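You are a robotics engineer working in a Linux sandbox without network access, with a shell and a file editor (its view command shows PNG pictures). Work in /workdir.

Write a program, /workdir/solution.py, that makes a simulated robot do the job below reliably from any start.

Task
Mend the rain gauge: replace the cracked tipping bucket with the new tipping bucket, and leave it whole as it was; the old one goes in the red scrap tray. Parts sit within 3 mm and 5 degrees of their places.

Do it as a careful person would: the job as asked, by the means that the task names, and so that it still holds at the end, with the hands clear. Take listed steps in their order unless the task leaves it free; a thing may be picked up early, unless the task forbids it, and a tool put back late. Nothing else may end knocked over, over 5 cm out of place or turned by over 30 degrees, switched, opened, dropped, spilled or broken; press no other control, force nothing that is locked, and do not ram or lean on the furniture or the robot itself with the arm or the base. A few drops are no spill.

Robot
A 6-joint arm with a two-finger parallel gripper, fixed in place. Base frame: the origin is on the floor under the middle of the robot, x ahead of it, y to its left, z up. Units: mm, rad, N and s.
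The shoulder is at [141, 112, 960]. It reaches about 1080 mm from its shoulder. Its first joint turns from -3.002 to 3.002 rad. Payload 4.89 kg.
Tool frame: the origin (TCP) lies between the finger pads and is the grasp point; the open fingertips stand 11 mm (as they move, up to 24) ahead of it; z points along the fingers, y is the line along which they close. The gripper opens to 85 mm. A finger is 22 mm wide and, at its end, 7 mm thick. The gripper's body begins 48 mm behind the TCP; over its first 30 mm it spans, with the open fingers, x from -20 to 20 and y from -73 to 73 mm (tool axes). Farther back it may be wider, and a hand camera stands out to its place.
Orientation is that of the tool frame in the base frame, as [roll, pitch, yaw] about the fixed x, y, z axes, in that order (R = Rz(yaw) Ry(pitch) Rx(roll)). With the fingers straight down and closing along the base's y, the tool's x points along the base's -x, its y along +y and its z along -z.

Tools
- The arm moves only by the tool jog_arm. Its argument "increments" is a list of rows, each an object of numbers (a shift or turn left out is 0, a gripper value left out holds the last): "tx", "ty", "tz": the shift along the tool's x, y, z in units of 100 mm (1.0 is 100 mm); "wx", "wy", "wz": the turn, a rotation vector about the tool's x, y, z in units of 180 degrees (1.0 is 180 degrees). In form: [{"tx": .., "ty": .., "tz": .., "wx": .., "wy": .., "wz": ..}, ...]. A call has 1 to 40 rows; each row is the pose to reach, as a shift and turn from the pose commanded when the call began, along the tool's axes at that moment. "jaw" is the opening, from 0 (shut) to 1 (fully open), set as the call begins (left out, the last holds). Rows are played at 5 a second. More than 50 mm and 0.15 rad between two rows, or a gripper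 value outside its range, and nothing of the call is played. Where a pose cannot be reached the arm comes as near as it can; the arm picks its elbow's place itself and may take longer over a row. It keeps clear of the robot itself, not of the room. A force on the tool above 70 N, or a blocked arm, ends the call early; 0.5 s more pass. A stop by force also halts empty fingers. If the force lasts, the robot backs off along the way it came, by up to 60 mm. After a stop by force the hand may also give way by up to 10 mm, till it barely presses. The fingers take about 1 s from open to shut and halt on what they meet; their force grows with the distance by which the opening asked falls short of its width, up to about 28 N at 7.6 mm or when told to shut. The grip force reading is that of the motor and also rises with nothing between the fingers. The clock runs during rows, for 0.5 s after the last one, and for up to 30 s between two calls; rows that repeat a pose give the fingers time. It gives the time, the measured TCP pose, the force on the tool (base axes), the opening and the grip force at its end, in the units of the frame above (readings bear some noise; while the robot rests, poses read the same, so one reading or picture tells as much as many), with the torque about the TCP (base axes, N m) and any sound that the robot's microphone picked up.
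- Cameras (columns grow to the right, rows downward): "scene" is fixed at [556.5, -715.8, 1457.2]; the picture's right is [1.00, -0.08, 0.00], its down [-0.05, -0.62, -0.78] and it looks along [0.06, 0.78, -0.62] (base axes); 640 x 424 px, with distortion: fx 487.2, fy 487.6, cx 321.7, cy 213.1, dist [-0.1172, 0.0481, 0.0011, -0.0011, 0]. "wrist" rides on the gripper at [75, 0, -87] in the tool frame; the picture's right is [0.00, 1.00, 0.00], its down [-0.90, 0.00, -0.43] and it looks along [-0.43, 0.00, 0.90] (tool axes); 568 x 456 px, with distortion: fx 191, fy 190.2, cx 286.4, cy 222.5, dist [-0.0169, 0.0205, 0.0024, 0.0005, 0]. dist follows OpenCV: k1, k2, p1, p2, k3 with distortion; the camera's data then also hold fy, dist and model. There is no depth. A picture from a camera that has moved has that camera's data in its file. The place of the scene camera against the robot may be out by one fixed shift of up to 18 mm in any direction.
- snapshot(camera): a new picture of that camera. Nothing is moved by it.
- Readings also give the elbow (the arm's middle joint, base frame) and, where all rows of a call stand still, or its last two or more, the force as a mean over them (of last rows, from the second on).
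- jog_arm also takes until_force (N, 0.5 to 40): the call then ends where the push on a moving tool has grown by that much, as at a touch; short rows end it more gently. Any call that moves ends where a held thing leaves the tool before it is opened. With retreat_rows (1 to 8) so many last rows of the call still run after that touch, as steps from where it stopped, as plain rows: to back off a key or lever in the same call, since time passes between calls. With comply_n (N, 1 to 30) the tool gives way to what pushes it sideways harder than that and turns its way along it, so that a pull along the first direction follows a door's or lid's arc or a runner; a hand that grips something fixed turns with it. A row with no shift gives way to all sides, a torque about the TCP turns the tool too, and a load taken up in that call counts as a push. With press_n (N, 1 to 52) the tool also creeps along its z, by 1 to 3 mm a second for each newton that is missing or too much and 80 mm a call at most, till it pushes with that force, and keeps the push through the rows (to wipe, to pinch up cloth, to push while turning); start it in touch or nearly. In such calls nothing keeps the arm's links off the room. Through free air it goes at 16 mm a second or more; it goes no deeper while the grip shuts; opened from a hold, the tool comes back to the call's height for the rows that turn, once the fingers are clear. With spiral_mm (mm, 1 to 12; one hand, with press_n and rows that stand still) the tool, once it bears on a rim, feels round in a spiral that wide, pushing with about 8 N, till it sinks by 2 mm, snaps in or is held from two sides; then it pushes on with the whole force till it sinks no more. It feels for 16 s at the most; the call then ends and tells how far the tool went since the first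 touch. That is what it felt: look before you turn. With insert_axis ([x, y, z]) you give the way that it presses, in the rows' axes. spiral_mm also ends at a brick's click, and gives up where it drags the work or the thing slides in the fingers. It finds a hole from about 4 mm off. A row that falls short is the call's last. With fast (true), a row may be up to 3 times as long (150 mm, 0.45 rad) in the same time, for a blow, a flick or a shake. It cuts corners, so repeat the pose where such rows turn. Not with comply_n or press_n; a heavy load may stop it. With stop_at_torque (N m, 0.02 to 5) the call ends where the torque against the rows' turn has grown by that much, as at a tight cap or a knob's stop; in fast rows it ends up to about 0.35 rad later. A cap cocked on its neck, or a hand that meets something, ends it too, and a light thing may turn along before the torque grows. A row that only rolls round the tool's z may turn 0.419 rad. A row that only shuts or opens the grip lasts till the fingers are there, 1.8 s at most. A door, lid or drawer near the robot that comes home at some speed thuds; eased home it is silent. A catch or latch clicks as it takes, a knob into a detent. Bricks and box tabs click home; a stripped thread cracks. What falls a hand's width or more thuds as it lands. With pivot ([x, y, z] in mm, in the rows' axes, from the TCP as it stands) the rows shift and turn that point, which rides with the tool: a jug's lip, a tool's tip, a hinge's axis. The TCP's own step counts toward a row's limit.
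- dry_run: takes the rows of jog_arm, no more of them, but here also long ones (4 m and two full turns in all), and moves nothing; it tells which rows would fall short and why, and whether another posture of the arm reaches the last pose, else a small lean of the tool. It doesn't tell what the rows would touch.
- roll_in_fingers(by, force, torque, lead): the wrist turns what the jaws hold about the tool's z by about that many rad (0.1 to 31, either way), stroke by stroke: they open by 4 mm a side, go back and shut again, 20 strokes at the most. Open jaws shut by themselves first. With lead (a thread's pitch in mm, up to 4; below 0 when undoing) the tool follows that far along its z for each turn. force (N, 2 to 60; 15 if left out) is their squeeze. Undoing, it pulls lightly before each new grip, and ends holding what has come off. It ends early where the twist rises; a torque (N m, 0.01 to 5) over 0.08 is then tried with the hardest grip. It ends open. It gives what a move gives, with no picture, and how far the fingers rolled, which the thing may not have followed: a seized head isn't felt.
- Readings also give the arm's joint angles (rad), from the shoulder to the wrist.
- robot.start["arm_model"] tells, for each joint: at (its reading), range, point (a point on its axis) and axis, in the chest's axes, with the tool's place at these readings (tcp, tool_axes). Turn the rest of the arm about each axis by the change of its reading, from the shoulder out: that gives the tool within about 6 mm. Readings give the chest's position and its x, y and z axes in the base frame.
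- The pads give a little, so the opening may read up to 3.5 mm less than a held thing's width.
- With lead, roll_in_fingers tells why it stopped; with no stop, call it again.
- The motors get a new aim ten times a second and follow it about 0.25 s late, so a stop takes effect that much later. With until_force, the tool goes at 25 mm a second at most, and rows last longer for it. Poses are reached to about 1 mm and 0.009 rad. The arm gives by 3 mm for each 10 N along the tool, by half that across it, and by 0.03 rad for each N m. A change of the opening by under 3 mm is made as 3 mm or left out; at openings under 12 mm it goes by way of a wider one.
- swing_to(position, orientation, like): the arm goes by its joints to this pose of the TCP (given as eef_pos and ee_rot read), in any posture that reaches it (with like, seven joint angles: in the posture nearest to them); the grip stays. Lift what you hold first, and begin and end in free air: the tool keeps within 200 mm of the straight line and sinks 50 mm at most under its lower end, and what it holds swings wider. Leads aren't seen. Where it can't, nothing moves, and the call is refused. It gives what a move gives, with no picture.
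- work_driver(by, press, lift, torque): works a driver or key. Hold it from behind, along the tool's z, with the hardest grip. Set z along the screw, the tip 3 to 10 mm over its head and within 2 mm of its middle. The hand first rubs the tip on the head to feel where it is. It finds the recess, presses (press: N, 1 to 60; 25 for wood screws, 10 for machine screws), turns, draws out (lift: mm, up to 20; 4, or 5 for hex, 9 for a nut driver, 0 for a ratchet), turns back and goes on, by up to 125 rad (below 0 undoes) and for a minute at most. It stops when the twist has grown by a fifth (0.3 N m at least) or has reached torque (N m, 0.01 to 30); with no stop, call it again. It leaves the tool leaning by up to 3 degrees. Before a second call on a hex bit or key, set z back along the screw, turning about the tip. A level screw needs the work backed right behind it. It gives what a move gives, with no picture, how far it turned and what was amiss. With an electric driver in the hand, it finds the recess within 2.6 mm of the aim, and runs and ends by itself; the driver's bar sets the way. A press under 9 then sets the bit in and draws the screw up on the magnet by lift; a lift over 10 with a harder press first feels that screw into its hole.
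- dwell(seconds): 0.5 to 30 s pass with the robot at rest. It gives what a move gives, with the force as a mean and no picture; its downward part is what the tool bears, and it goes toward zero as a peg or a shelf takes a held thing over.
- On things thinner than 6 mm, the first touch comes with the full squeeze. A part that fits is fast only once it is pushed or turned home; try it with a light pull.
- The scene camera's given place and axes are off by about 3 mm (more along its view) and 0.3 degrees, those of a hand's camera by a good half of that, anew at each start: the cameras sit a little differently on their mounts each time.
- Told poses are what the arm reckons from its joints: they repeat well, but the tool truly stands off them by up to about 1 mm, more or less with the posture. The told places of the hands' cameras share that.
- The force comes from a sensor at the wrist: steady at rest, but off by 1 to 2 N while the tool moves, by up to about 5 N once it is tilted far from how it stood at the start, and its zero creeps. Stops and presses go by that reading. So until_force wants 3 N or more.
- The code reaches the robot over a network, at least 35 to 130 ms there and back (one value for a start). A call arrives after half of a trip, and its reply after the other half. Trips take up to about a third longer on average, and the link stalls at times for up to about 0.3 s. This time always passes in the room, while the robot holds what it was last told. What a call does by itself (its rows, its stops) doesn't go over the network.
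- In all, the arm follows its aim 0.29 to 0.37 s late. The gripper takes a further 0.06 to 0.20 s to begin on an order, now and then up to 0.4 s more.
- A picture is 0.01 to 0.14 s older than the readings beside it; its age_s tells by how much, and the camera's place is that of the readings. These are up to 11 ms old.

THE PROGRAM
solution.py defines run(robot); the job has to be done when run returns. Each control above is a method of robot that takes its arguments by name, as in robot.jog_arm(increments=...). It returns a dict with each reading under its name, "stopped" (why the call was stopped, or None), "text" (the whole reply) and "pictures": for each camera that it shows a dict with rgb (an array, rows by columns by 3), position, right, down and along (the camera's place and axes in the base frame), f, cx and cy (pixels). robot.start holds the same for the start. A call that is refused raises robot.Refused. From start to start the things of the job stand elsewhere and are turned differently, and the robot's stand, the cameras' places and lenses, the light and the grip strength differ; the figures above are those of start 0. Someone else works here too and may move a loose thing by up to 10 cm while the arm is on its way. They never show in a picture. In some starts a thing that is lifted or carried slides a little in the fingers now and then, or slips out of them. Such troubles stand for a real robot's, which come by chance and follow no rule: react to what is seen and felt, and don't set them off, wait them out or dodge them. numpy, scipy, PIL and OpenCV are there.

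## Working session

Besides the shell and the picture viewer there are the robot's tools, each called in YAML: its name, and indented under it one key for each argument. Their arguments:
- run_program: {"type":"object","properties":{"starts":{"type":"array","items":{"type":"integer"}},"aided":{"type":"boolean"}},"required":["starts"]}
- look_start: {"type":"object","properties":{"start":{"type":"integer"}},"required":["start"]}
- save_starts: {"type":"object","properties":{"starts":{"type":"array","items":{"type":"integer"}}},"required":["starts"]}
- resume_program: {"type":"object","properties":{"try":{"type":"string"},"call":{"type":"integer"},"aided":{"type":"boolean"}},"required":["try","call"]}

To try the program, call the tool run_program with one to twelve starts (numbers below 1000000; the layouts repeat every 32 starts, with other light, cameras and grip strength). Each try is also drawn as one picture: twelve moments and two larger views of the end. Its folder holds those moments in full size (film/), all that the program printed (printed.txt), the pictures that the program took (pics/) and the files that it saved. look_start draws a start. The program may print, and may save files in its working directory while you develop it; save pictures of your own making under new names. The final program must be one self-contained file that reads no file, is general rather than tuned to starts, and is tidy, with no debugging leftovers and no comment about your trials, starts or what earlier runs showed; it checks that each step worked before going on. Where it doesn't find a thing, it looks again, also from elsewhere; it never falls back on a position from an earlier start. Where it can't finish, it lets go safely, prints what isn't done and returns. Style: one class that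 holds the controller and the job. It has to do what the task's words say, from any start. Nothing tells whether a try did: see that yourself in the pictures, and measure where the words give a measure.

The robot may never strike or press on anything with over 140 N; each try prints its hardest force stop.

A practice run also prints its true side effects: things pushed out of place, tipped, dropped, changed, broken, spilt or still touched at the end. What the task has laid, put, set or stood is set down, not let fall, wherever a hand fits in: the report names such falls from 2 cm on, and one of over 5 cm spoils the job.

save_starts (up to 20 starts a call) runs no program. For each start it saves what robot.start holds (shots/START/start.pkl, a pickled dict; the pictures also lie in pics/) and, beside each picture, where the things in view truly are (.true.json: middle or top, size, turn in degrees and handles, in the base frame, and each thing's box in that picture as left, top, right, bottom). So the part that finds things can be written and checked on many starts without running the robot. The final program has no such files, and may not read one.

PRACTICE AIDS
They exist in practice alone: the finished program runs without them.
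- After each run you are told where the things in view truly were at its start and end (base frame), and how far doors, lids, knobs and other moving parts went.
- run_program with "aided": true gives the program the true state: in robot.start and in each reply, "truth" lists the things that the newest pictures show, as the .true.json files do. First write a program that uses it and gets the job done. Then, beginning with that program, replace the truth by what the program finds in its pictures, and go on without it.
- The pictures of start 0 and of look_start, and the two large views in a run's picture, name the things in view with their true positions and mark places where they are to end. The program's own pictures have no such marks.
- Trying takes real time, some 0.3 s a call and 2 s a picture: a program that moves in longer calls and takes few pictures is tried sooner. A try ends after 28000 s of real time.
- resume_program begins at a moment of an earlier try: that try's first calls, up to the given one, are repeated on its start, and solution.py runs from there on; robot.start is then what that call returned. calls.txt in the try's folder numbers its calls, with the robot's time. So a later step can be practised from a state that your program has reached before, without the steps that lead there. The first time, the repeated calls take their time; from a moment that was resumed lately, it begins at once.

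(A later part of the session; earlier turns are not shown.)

View /tmp/c0.png

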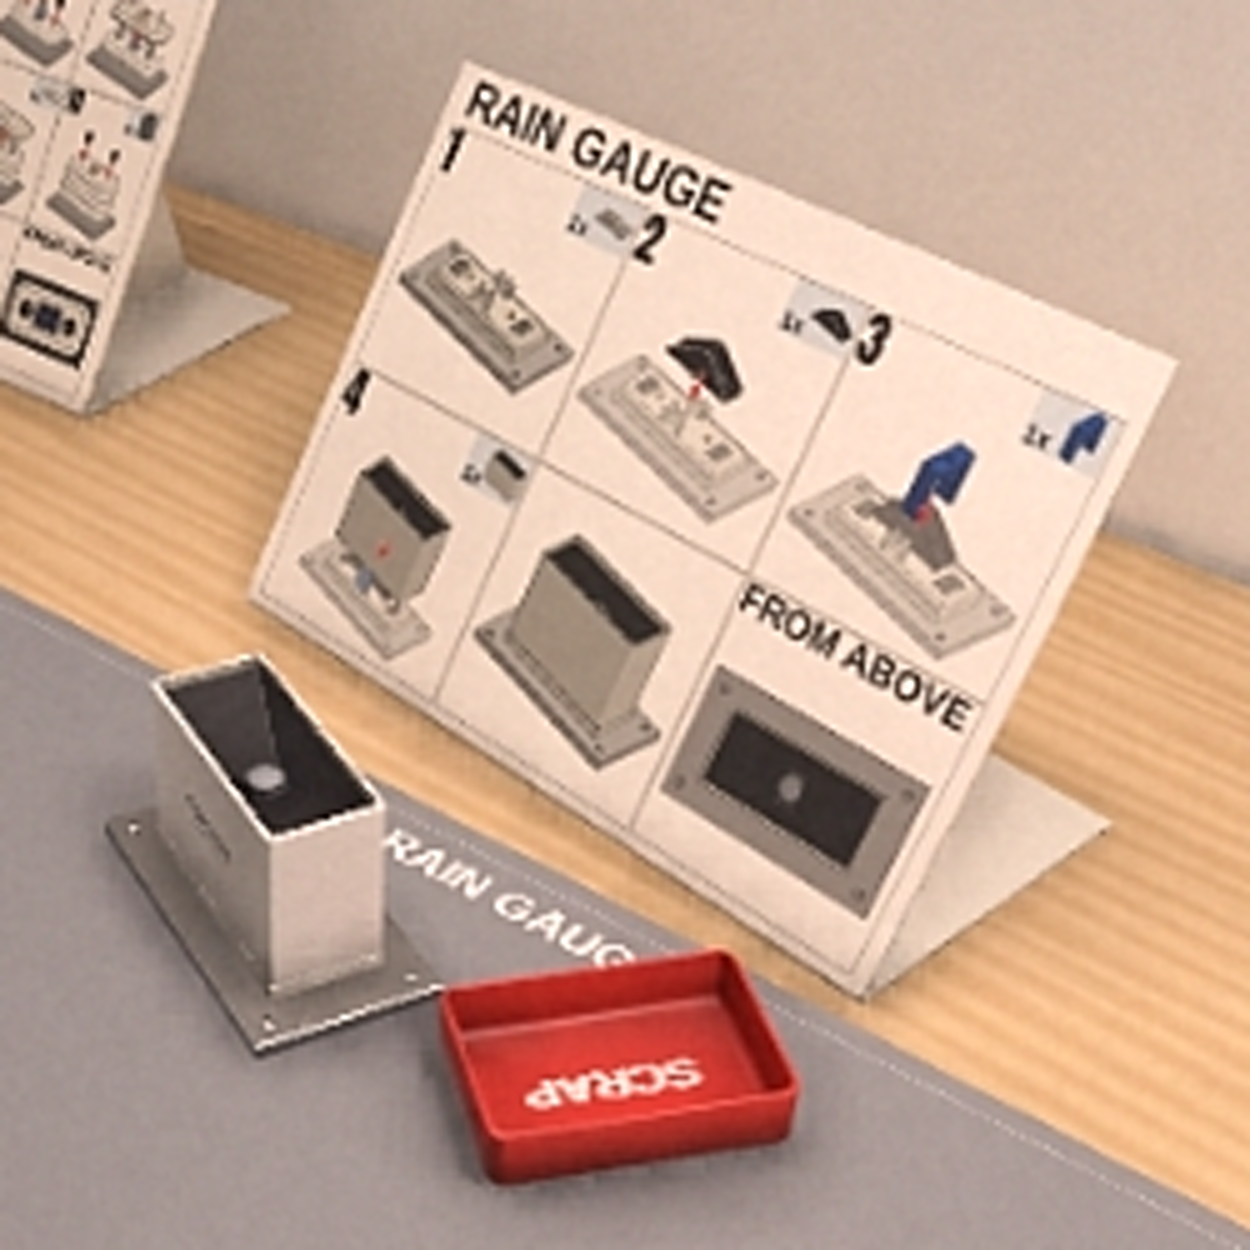

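View /tmp/m0.png

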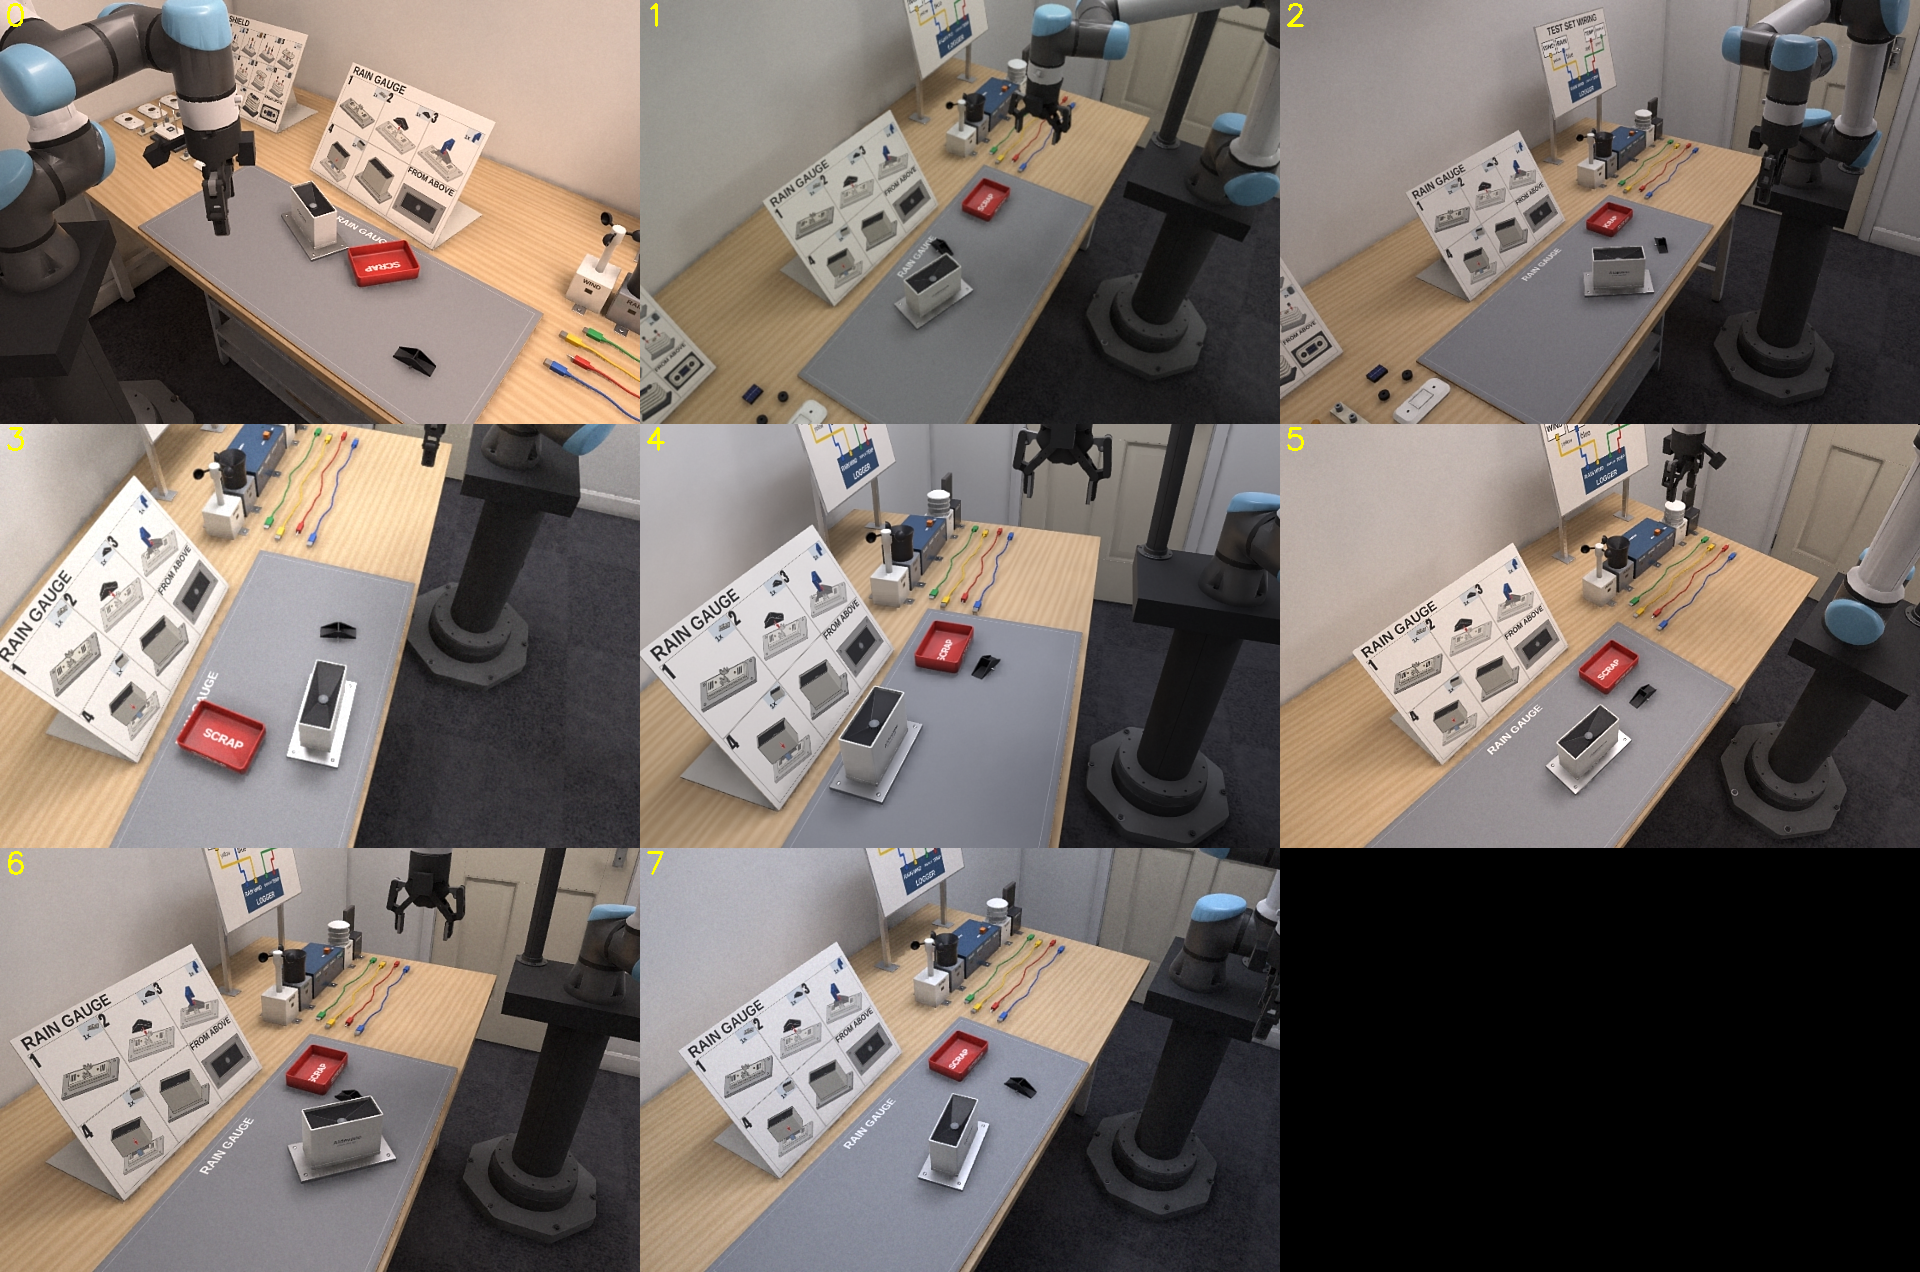

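View /tmp/m8.png

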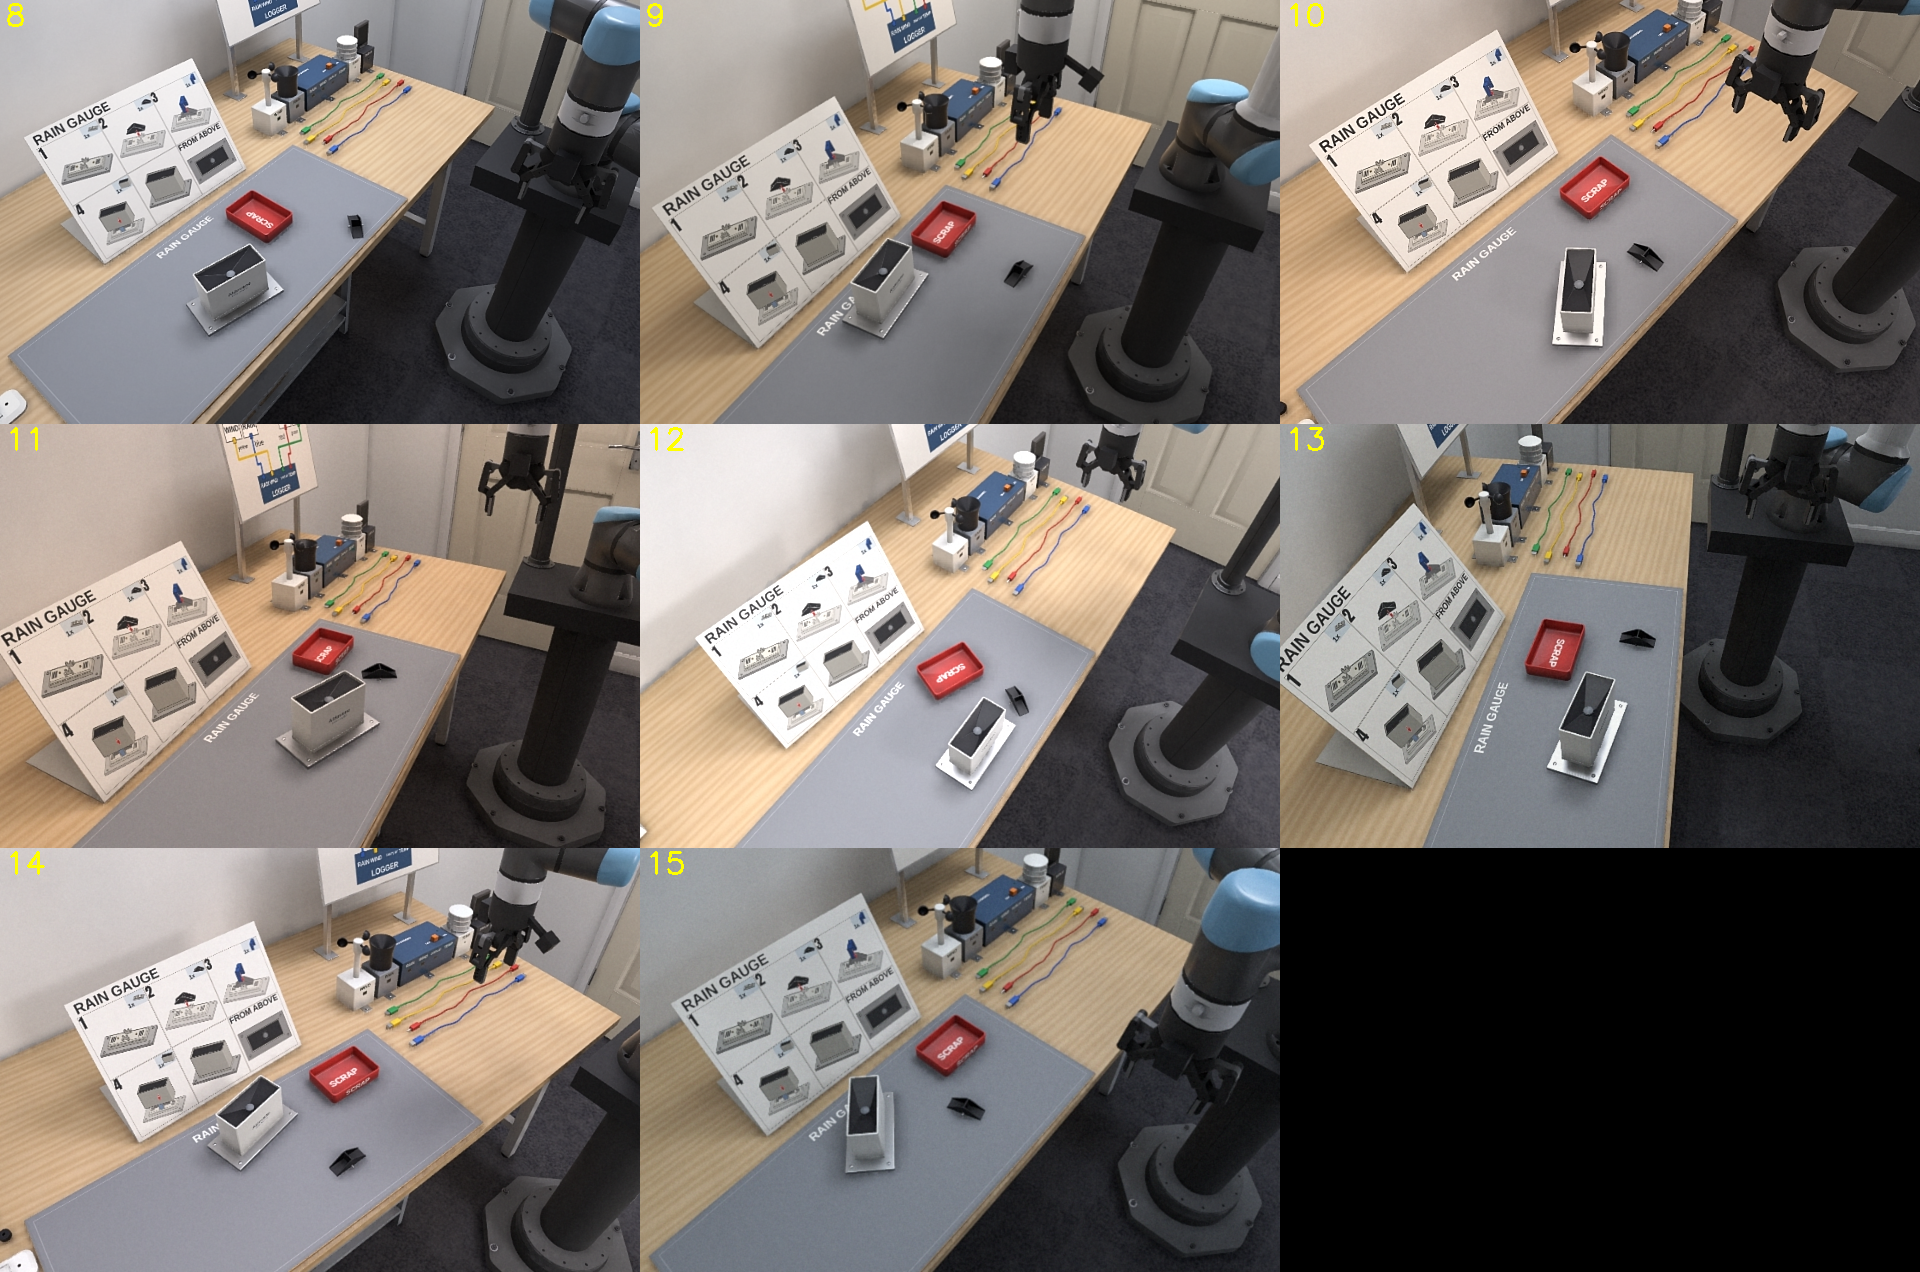

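View /tmp/m16.png

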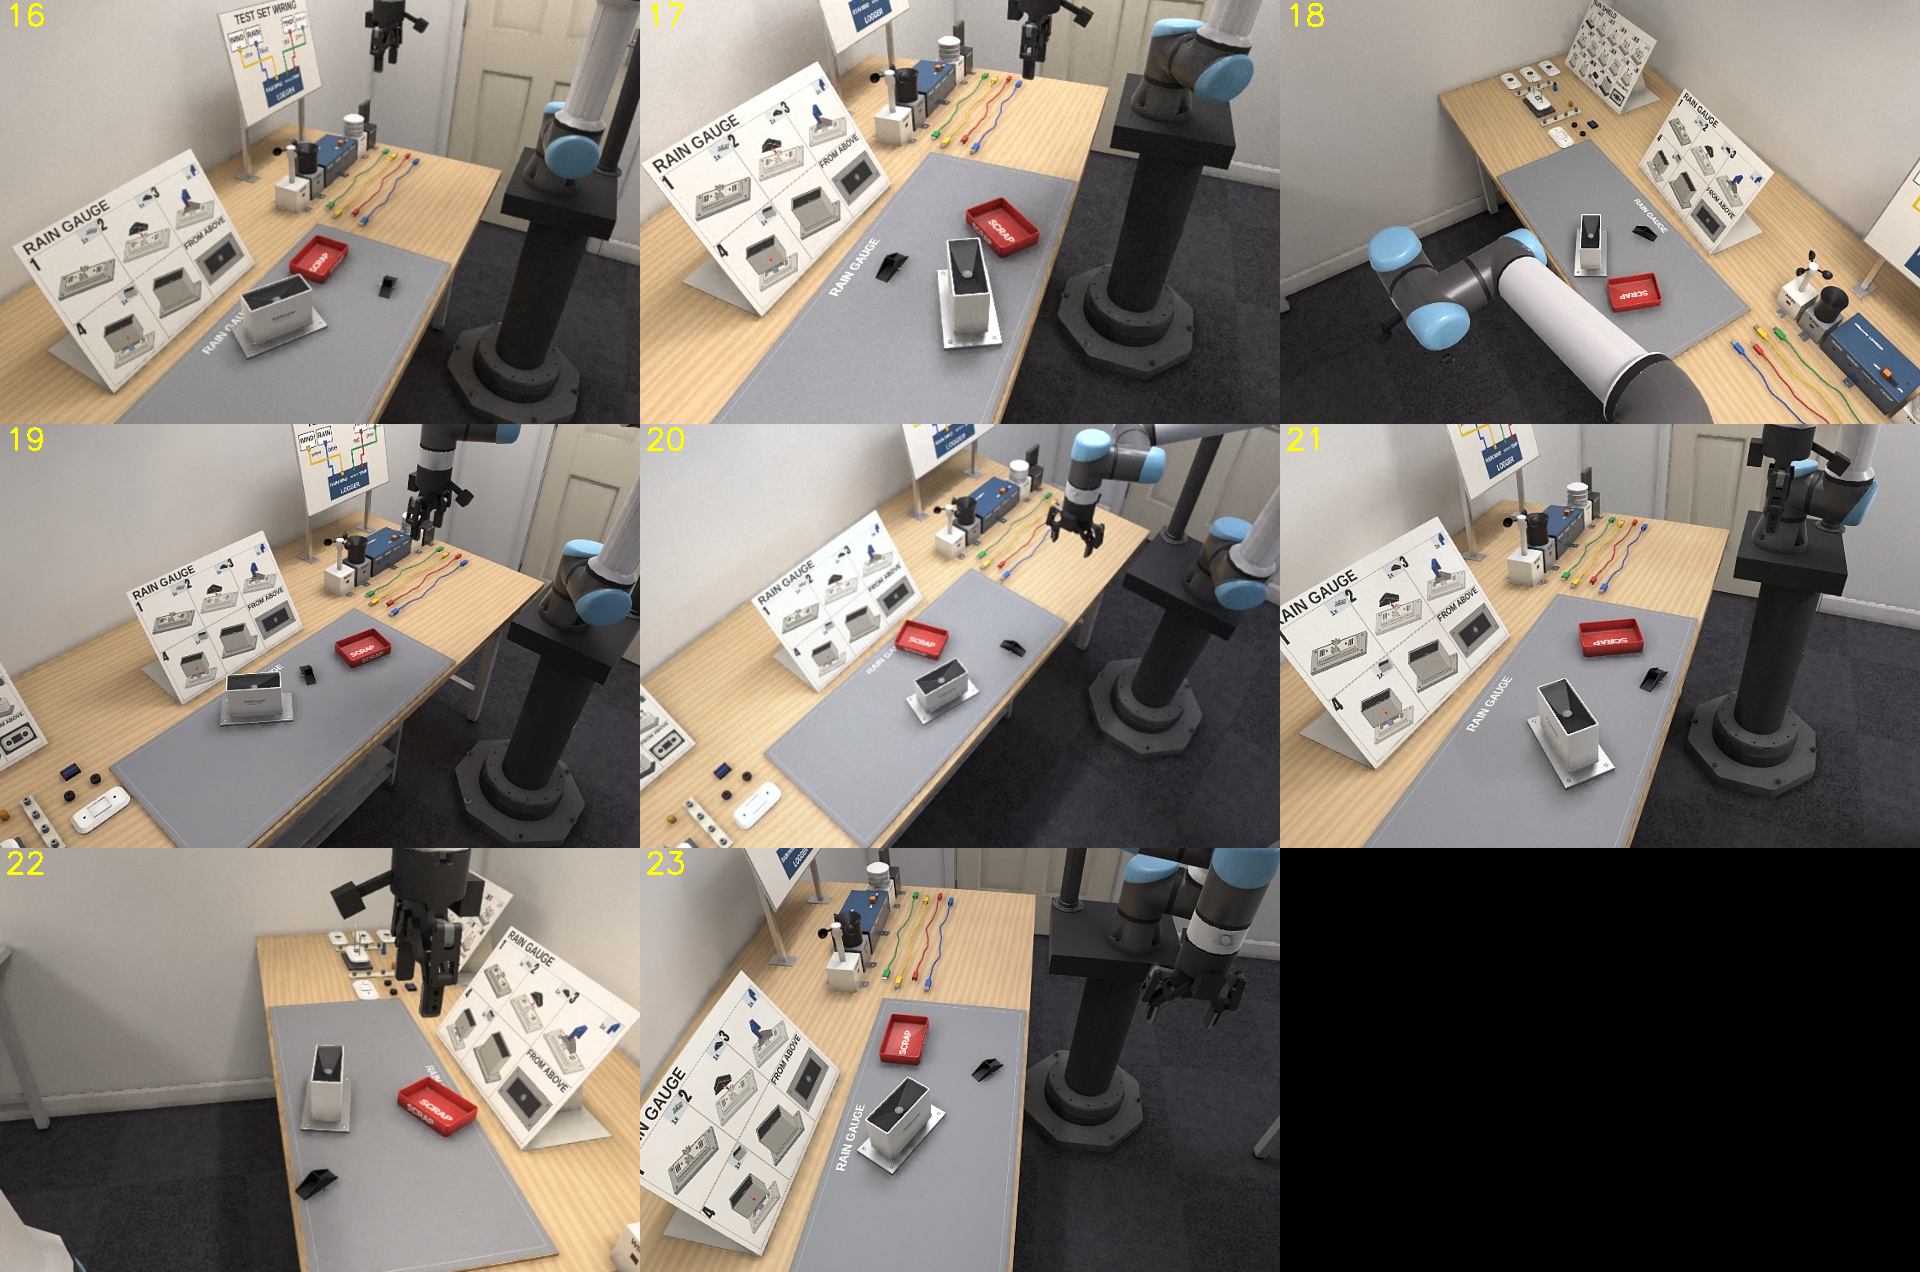

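View /tmp/m24.png

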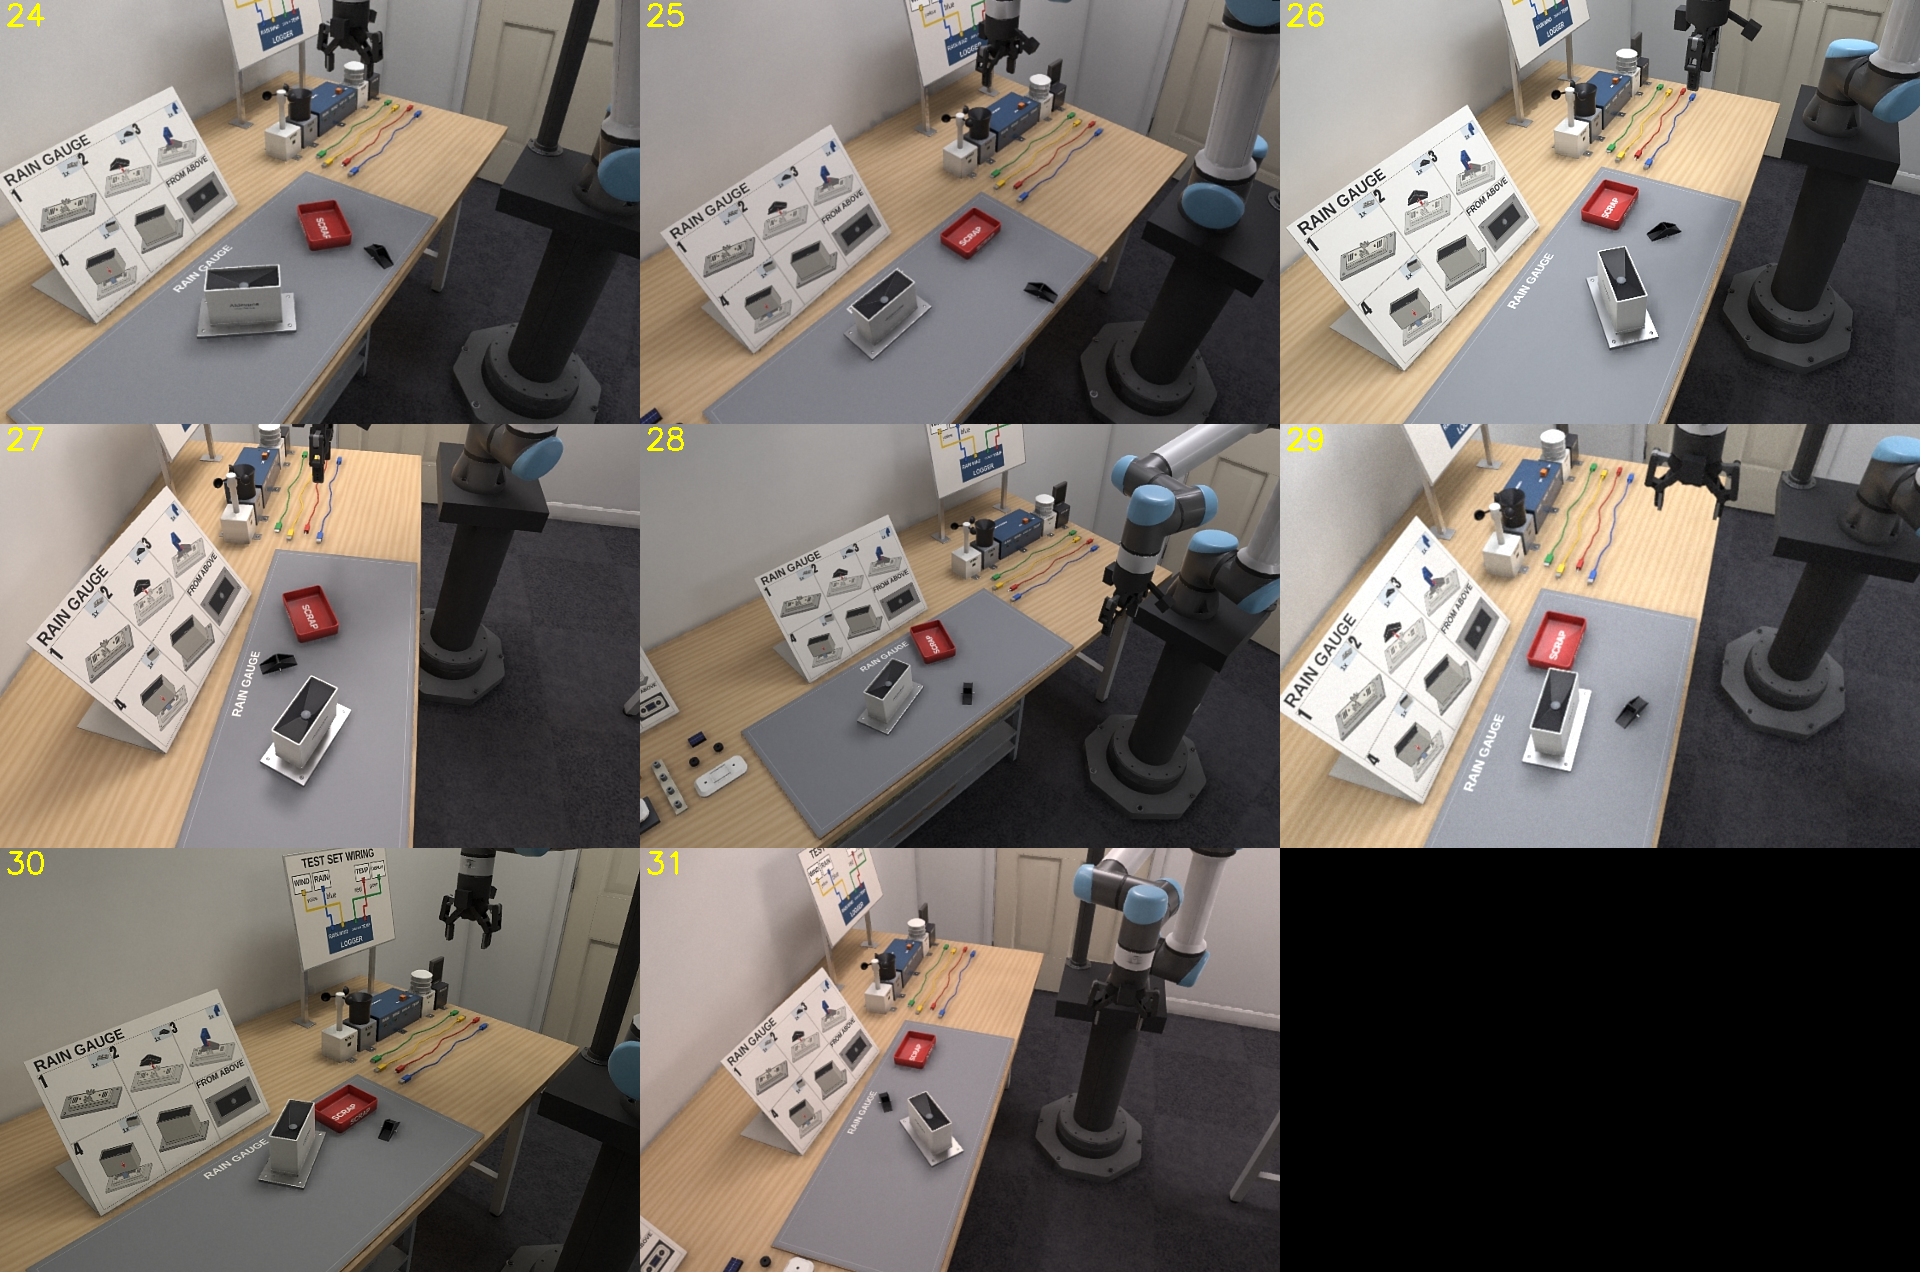

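```bash
mkdir -p /workdir/dev; cd /workdir; cat > dev/lib.py <<'E'
import numpy as np, cv2, pickle, json
from scipy.spatial.transform import Rotation as Rot

def down(yaw):
    """tool x points to the heading yaw, fingers down"""
    c,s=np.cos(yaw),np.sin(yaw)
    return np.array([[c,s,0],[s,-c,0],[0,0,-1.0]])
def Rz(a): return Rot.from_euler('z',a).as_matrix()
def Ry(a): return Rot.from_euler('y',a).as_matrix()
def Rx(a): return Rot.from_euler('x',a).as_matrix()
class X:
    def __init__(s,robot):
        s.r=robot; s.last=robot.start; s.sync(); s.n=0; s.truth={}
        s.note(robot.start)
    def sync(s):
        s.p=np.array(s.last['eef_pos'],float); s.R=Rot.from_euler('xyz',s.last['ee_rot']).as_matrix()
    def note(s,o):
        for t in o.get('truth') or []: s.truth[t['name']]=t
    def pr(s,tag):
        o=s.last
        Rm=Rot.from_euler('xyz',o['ee_rot']).as_matrix()
        print(f"{tag}: t={o['time_s']} pos={o['eef_pos']} err={np.round(np.array(o['eef_pos'])-s.p,1)} rerr={np.round(Rot.from_matrix(Rm@s.R.T).as_rotvec(),3)} F={o['contact_force']} T={o['ft_torque']} w={o['width']} g={o['grasp_force']} stop={o['stopped']} pics={list(o.get('pictures',{}))}", [ (k,o[k]) for k in o if 'sound' in k])
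    def go(s,p,R=None,jaw=None,step=40,hold=1,tag='go',**kw):
        p=np.array(p,float); R=s.R if R is None else R
        d=s.R.T@(p-s.p); w=Rot.from_matrix(s.R.T@R).as_rotvec()
        n=int(max(1,np.ceil(np.linalg.norm(d)/step),np.ceil(np.linalg.norm(w)/0.14)))
        rows=[]
        for k in list(range(1,n+1))+[n]*hold:
            f=k/n
            rows.append(dict(tx=d[0]*f/100,ty=d[1]*f/100,tz=d[2]*f/100,wx=w[0]*f/np.pi,wy=w[1]*f/np.pi,wz=w[2]*f/np.pi))
        if jaw is not None: kw['jaw']=jaw/85
        s.last=s.r.jog_arm(increments=rows,**kw); s.note(s.last)
        s.p,s.R=p,R
        s.pr(tag)
        if s.last['stopped']: print(s.last['text']); s.sync()
        return s.last
    def jaw(s,w,hold=5): return s.go(s.p,jaw=w,hold=hold,tag='jaw')
    def snap(s,name,cam='wrist'):
        o=s.r.snapshot(camera=cam); s.note(o)
        pic=o['pictures'][cam]
        pickle.dump(dict(pic=pic,truth=o.get('truth'),eef=s.last['eef_pos'],rot=s.last['ee_rot'],width=s.last['width']),open(name+'.pkl','wb'))
        cv2.imwrite(name+'.png',pic['rgb'][:,:,::-1])
        return pic
    def pose(s,n):
        t=s.truth[n]; return np.array(t['centre'],float),np.radians(t['yaw'])
E
cat > dev/e1.py <<'E'
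def run(robot):
    x=X(robot)
    c,yaw=x.pose('funnel cover')
    b,byaw=x.pose('new tipping bucket')
    # camera on the side away from the card
    h=yaw
    R=down(h-np.pi/2)
    x.go([c[0],c[1],960],R); print(x.last['text']); print(x.last.keys())
    x.snap('a0')
    x.go([c[0],c[1],880],R); x.snap('a1')
    R=down(h-np.pi)
    x.go([c[0],c[1],880],R); x.snap('a2')
    x.go([c[0],c[1],812],R,until_force=8); x.snap('a3')
    x.jaw(0); x.snap('a4')
    for k in range(4):
        x.go(x.p+[0,0,3],step=1,tag='lift')
    x.go(x.p+[0,0,80],step=10,tag='lift'); x.snap('a5'); x.snap('a5s','scene')
    print(json.dumps(x.truth))
    q=np.array([470,200,x.p[2]])
    x.go(q)
    x.go([q[0],q[1],790],until_force=5,step=5)
    x.jaw(85)
    x.go([q[0],q[1],900])
    x.go([c[0],c[1],900]); x.snap('a6'); 
    x.go([c[0],c[1],830]); x.snap('a7'); 
    R=down(h-np.pi/2)
    x.go([c[0],c[1],830],R); x.snap('a8'); x.snap('a8s','scene')
    print(json.dumps(x.truth))
E
cat dev/lib.py dev/e1.py > solution.py
```

```text
(no output)
```

run_program:
  starts: [0]
  aided: true

```text
start 0: the program ran to its end; ended at 42 s after 28 calls; force stops 0; side effects: none; picture: runs/003_start0/film.png
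truly, at the start (base frame, mm): rain gauge base middle [607.0, 126.0, 757.0], turned -69.0 degrees; new tipping bucket middle [759.0, -230.0, 749.0], turned -40.0 degrees; funnel cover middle [607.0, 126.0, 794.0], turned -69.0 degrees; scrap top [742.0, 1.0, 742.0], turned -173.0 degrees; grey kit board middle [617.0, 16.0, 734.0], turned -45.0 degrees; red scrap tray middle [742.0, 1.0, 753.0], turned -173.0 degrees
truly, at the end (base frame, mm): rain gauge base middle [607.0, 126.0, 757.0], turned -69.0 degrees; new tipping bucket middle [759.0, -230.0, 749.0], turned -40.0 degrees; pivot clip middle [607.0, 126.0, 781.0], turned -69.0 degrees; funnel cover middle [470.0, 200.0, 778.0], turned -69.0 degrees; cracked tipping bucket middle [607.0, 126.0, 779.0], turned -69.0 degrees; scrap top [742.0, 1.0, 742.0], turned -173.0 degrees; grey kit board middle [617.0, 16.0, 734.0], turned -45.0 degrees; red scrap tray middle [742.0, 1.0, 753.0], turned -173.0 degrees; leaflet middle [814.0, 277.0, 863.0], turned -54.0 degrees; shield roof middle [351.0, 419.0, 738.0], turned -45.0 degrees; thumb nut middle [380.0, 494.0, 737.0], turned -45.0 degrees
0.0 stop=None pics=[] []
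go: t=37.8 pos=[606.4, 125.8, 829.8] err=[-0.6 -0.2 -0.2] rerr=[0. 0. 0.] F=[0.0, -0.3, 0.2] T=[0.0, 0.01, 0.0] w=85.2 g=0.0 stop=None pics=[] []
go: t=41.3 pos=[607.0, 125.6, 830.0] err=[ 0.  -0.4  0. ] rerr=[-0.003 -0.001  0.   ] F=[0.2, -0.1, 0.7] T=[0.0, 0.04, 0.0] w=85.2 g=0.2 stop=None pics=[] []
{"rain gauge base": {"name": "rain gauge base", "centre": [607.0, 126.0, 757.0], "size": [170.0, 90.0, 38.0], "yaw": -69.0, "tilt": 0, "foot_top_z": [738.0, 776.0]}, "new tipping bucket": {"name": "new tipping bucket", "centre": [759.0, -230.0, 749.0], "size": [72.0, 37.0, 23.0], "yaw": -40.0, "tilt": 0, "foot_top_z": [738.0, 761.0]}, "funnel cover": {"name": "funnel cover", "centre": [470.0, 200.0, 778.0], "size": [124.0, 54.0, 80.0], "yaw": -69.0, "tilt": 0, "foot_top_z": [738.0, 818.0]}, "scrap": {"name": "scrap", "top": [742.0, 1.0, 742.0], "size": [124.0, 84.0], "yaw": -173.0}, "grey kit board": {"name": "grey kit board", "centre": [617.0, 16.0, 734.0], "size": [820.0, 360.0, 8.0], "yaw": -45.0, "tilt": 0, "foot_top_z": [730.0, 738.0]}, "red scrap tray": {"name": "red scrap tray", "centre": [742.0, 1.0, 753.0], "size": [130.0, 90.0, 30.0], "yaw": -173.0, "tilt": 0, "foot_top_z": [738.0, 768.0]}, "leaflet": {"name": "leaflet", "centre": [814.0, 277.0, 863.0], "size": [420.0, 193.0, 265.0], "yaw": -54.0, "tilt": 0, "foot_top_z": [730.0, 995.0]}, "shield roof": {"name": "shield roof", "centre": [351.0, 419.0, 738.0], "size": [116.0, 58.0, 16.0], "yaw": -45.0, "tilt": 0, "foot_top_z": [730.0, 746.0]}, "thumb nut": {"name": "thumb nut", "centre": [380.0, 494.0, 737.0], "size": [21.0, 20.0, 14.0], "yaw": -45.0, "tilt": 0, "foot_top_z": [730.0, 744.0]}, "solar cell": {"name": "solar cell", "centre": [444.0, 515.0, 735.0], "size": [36.0, 26.0, 10.0], "yaw": -45.0, "tilt": 0,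 "foot_top_z": [730.0, 740.0]}, "pivot clip": {"name": "pivot clip", "centre": [607.0, 126.0, 781.0], "size": [16.0, 46.0, 42.0], "yaw": -69.0, "tilt": 0, "foot_top_z": [760.0, 802.0]}, "cracked tipping bucket": {"name": "cracked tipping bucket", "centre": [607.0, 126.0, 779.0], "size": [72.0, 37.0, 23.0], "yaw": -69.0, "tilt": 0, "foot_top_z": [768.0, 791.0]}, "spacer": {"name": "spacer", "centre": [303.0, 515.0, 743.0], "size": [13.0, 13.0, 14.0], "yaw": -45.0, "tilt": 0, "foot_top_z": [736.0, 750.0]}, "right peg strip": {"name": "right peg strip", "centre": [318.0, 530.0, 736.0], "size": [26.0, 164.0, 12.0], "yaw": -45.0, "tilt": 0, "foot_top_z": [730.0, 742.0]}}
```

```bash
cd /workdir; ls runs runs/003_start0 runs/003_start0/pics; cut -c1-260 runs/003_start0/printed.txt | head -50
```

```text
runs:
003_start0

runs/003_start0:
a0.pkl
a0.png
a1.pkl
a1.png
a2.pkl
a2.png
a3.pkl
a3.png
a4.pkl
a4.png
a5.pkl
a5.png
a5s.pkl
a5s.png
a6.pkl
a6.png
a7.pkl
a7.png
a8.pkl
a8.png
a8s.pkl
a8s.png
calls.txt
film
film.png
pics
printed.txt
solution.py

runs/003_start0/pics:
000_scene.json
000_scene.png
000_wrist.json
000_wrist.png
002_wrist.json
002_wrist.png
004_wrist.json
004_wrist.png
007_wrist.json
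007_wrist.png
009_wrist.json
009_wrist.png
012_wrist.json
012_wrist.png
019_wrist.json
019_wrist.png
020_scene.json
020_scene.png
028_wrist.json
028_wrist.png
030_wrist.json
030_wrist.png
033_wrist.json
033_wrist.png
034_scene.json
034_scene.png
go: t=2.7 pos=[607.2, 126.2, 959.5] err=[ 0.2  0.2 -0.5] rerr=[ 0.     0.003 -0.005] F=[-0.1, -0.5, -0.1] T=[0.04, 0.0, 0.01] w=85.2 g=0.0 stop=None pics=[] []
time_s: 2.7
eef_pos: [607.2, 126.2, 959.5]
ee_rot: [3.14, -0.003, -2.78]
contact_force: [-0.1, -0.5, -0.1]
ft_torque: [0.04, 0.0, 0.01]
width: 85.2
grasp_force: 0.0
joint angles: [-0.014, 0.223, 0.0, 1.803, 2.023, 1.571, -0.375]
elbow: [154.2, 6.0, 1374.3]
joints allow a turn about the tool's z of: [3.316, -2.618]
chest position: [-0.1, -0.1, 960.1]
chest axes: [[1.0, 0.0, 0.0], [0.0, 1.0, 0.0], [0.0, 0.0, 1.0]]
dict_keys(['stopped', 'text', 'time_s', 'eef_pos', 'ee_rot', 'contact_force', 'ft_torque', 'width', 'grasp_force', 'joint angles', 'elbow', "joints allow a turn about the tool's z of", 'chest position', 'chest axes', 'truth', 'pictures'])
go: t=4.2 pos=[606.6, 126.0, 880.4] err=[-0.4  0.   0.4] rerr=[ 0.     0.003 -0.005] F=[-0.5, -0.2, 0.6] T=[0.01, -0.04, 0.0] w=85.2 g=0.0 stop=None pics=[] []
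go: t=7.7 pos=[607.1, 126.0, 880.2] err=[0.1 0.  0.2] rerr=[-0.001  0.003 -0.   ] F=[-0.2, -0.1, 0.3] T=[-0.02, -0.01, 0.01] w=85.2 g=0.0 stop=None pics=[] []
go: t=11.5 pos=[607.4, 125.8, 812.0] err=[ 0.4 -0.2  0. ] rerr=[-0.001  0.003  0.002] F=[-0.5, -0.3, 0.5] T=[0.03, -0.08, -0.01] w=85.2 g=0.0 stop=None pics=[] []
jaw: t=14.2 pos=[607.7, 125.9, 812.4] err=[ 0.7 -0.1  0.4] rerr=[-0.001  0.001  0.002] F=[3.3, -0.4, 0.4] T=[0.04, 0.01, 0.0] w=54.0 g=27.3 stop=None pics=[] []
lift: t=15.8 pos=[607.7, 125.9, 812.4] err=[ 0.7 -0.1 -2.6] rerr=[-0.001  0.001  0.002] F=[0.3, -0.2, -5.0] T=[0.0, -0.02, 0.0] w=54.0 g=27.9 stop=None pics=[] []
lift: t=17.4 pos=[607.2, 126.0, 818.3] err=[0.2 0.  0.3] rerr=[-0.001  0.001  0.002] F=[-0.5, 0.2, -0.5] T=[-0.03, -0.09, 0.0] w=54.0 g=27.5 stop=None pics=[] []
lift: t=18.9 pos=[607.2, 126.0, 820.9] err=[ 0.2  0.  -0.1] rerr=[-0.001  0.001  0.002] F=[0.1, -0.3, -0.8] T=[0.03, 0.03, 0.0] w=54.0 g=27.5 stop=None pics=[] []
lift: t=20.5 pos=[607.1, 126.3, 823.7] err=[ 0.1  0.3 -0.3] rerr=[-0.001  0.001  0.002] F=[-0.2, -0.2, -0.5] T=[0.02, -0.04, 0.0] w=54.0 g=27.7 stop=None pics=[] []
lift: t=23.0 pos=[607.0, 126.0, 904.4] err=[0.  0.  0.4] rerr=[0.001 0.002 0.002] F=[-0.3, -0.1, -1.0] T=[-0.02, -0.05, -0.03] w=54.0 g=28.0 stop=None pics=[] []
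{"rain gauge base": {"name": "rain gauge base", "centre": [607.0, 126.0, 757.0], "size": [170.0, 90.0, 38.0], "yaw": -69.0, "tilt": 0, "foot_top_z": [738.0, 776.0]}, "new tipping bucket": {"name": "new tipping bucket", "centre": [759.0, -230.0, 749.0], "size":
go: t=25.1 pos=[469.7, 200.0, 903.7] err=[-0.3  0.  -0.3] rerr=[0.001 0.002 0.002] F=[0.4, -0.1, -0.7] T=[0.01, 0.06, -0.01] w=54.0 g=27.5 stop=None pics=[] []
go: t=30.5 pos=[470.8, 200.3, 796.1] err=[0.8 0.3 6.1] rerr=[0.001 0.002 0.002] F=[0.1, -0.4, -0.3] T=[0.04, 0.02, 0.01] w=54.0 g=27.6 stop=stopped in row 24: the force on the tool changed by as much as was asked; the commanded pose now lies on the row's line,
time_s: 30.5
eef_pos: [470.8, 200.3, 796.1]
ee_rot: [-3.14, -0.002, 1.939]
contact_force: [0.1, -0.4, -0.3]
ft_torque: [0.04, 0.02, 0.01]
width: 54.0
grasp_force: 27.6
joint angles: [0.155, 0.293, 0.0, 2.271, 2.562, 1.569, 1.358]
elbow: [180.9, 26.1, 1367.1]
joints allow a turn about the tool's z of: [1.571, -4.363]
chest position: [-0.1, -0.1, 960.1]
chest axes: [[1.0, 0.0, 0.0], [0.0, 1.0, 0.0], [0.0, 0.0, 1.0]]
stopped in row 24: the force on the tool changed by as much as was asked; the commanded pose now lies on the row's line, as far along as the tool got
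jaw: t=33.0 pos=[470.7, 200.3, 796.1] err=[-0.1  0.   0. ] rerr=[0. 0. 0.] F=[-0.2, -0.4, 0.4] T=[0.06, -0.03, 0.01] w=85.2 g=0.0 stop=None pics=[] []
go: t=34.6 pos=[469.5, 200.3, 899.8] err=[-0.5  0.3 -0.2] rerr=[0. 0. 0.] F=[-0.1, -0.1, -0.3] T=[-0.01, -0.01, -0.01] w=85.2 g=0.1 stop=None pics=[] []
go: t=36.3 pos=[607.0, 125.7, 899.7] err=[ 0.  -0.3 -0.3] rerr=[0. 0. 0.] F=[-0.1, 0.0, 0.3] T=[-0.06, -0.02, -0.01] w=85.2 g=0.0 stop=None pics=[] []
go: t=37.8 pos=[606.4, 125.8, 829.8] err=[-0.6 -0.2 -0.2] rerr=[0. 0. 0.] F=[0.0, -0.3, 0.2] T=[0.0, 0.01, 0.0] w=85.2 g=0.0 stop=None pics=[] []
go: t=41.3 pos=[607.0, 125.6, 830.0] err=[ 0.  -0.4  0. ] rerr=[-0.003 -0.001  0.   ] F=[0.2, -0.1, 0.7] T=[0.0, 0.04, 0.0] w=85.2 g=0.2 stop=None pics=[] []
{"rain gauge base": {"name": "rain gauge base", "centre": [607.0, 126.0, 757.0], "size": [170.0, 90.0, 38.0], "yaw": -69.0, "tilt": 0, "foot_top_z": [738.0, 776.0]}, "new tipping bucket": {"name": "new tipping bucket", "centre": [759.0, -230.0, 749.0], "size":
```

```bash
cd /workdir; cat > dev/mont.py <<'E'
import sys,cv2,numpy as np
# usage: mont.py out cols scale x0,y0,x1,y1|all files...
out,cols,sc,box=sys.argv[1],int(sys.argv[2]),float(sys.argv[3]),sys.argv[4]
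g=1.0
fs=sys.argv[5:]
if fs[0].startswith('g='): g=float(fs[0][2:]); fs=fs[1:]
ims=[]
for f in fs:
    im=cv2.imread(f)
    if box!='all':
        x0,y0,x1,y1=map(int,box.split(',')); im=im[y0:y1,x0:x1]
    im=(255*(im/255.)**g).astype(np.uint8)
    im=cv2.resize(im,None,fx=sc,fy=sc,interpolation=cv2.INTER_CUBIC if sc>=1 else cv2.INTER_AREA)
    p=f.split('/'); cv2.putText(im,(p[1] if len(p)>2 else '')[-9:]+' '+p[-1][:-4],(3,14),0,0.45,(0,255,255),1); ims.append(im)
h=max(i.shape[0] for i in ims); w=max(i.shape[1] for i in ims)
ims=[cv2.copyMakeBorder(i,0,h-i.shape[0],0,w-i.shape[1],0) for i in ims]
while len(ims)%cols: ims.append(ims[0]*0)
cv2.imwrite(out,np.vstack([np.hstack(ims[i:i+cols]) for i in range(0,len(ims),cols)]))
E
R=runs/003_start0; python3 dev/mont.py /tmp/v.png 3 1 all $R/a0.png $R/a1.png $R/a2.png $R/a4.png $R/a6.png $R/a7.png;  python3 dev/mont.py /tmp/v2.png 2 3 160,110,420,340 g=0.7 $R/a7.png $R/a8.png
```

```text
(no output)
```

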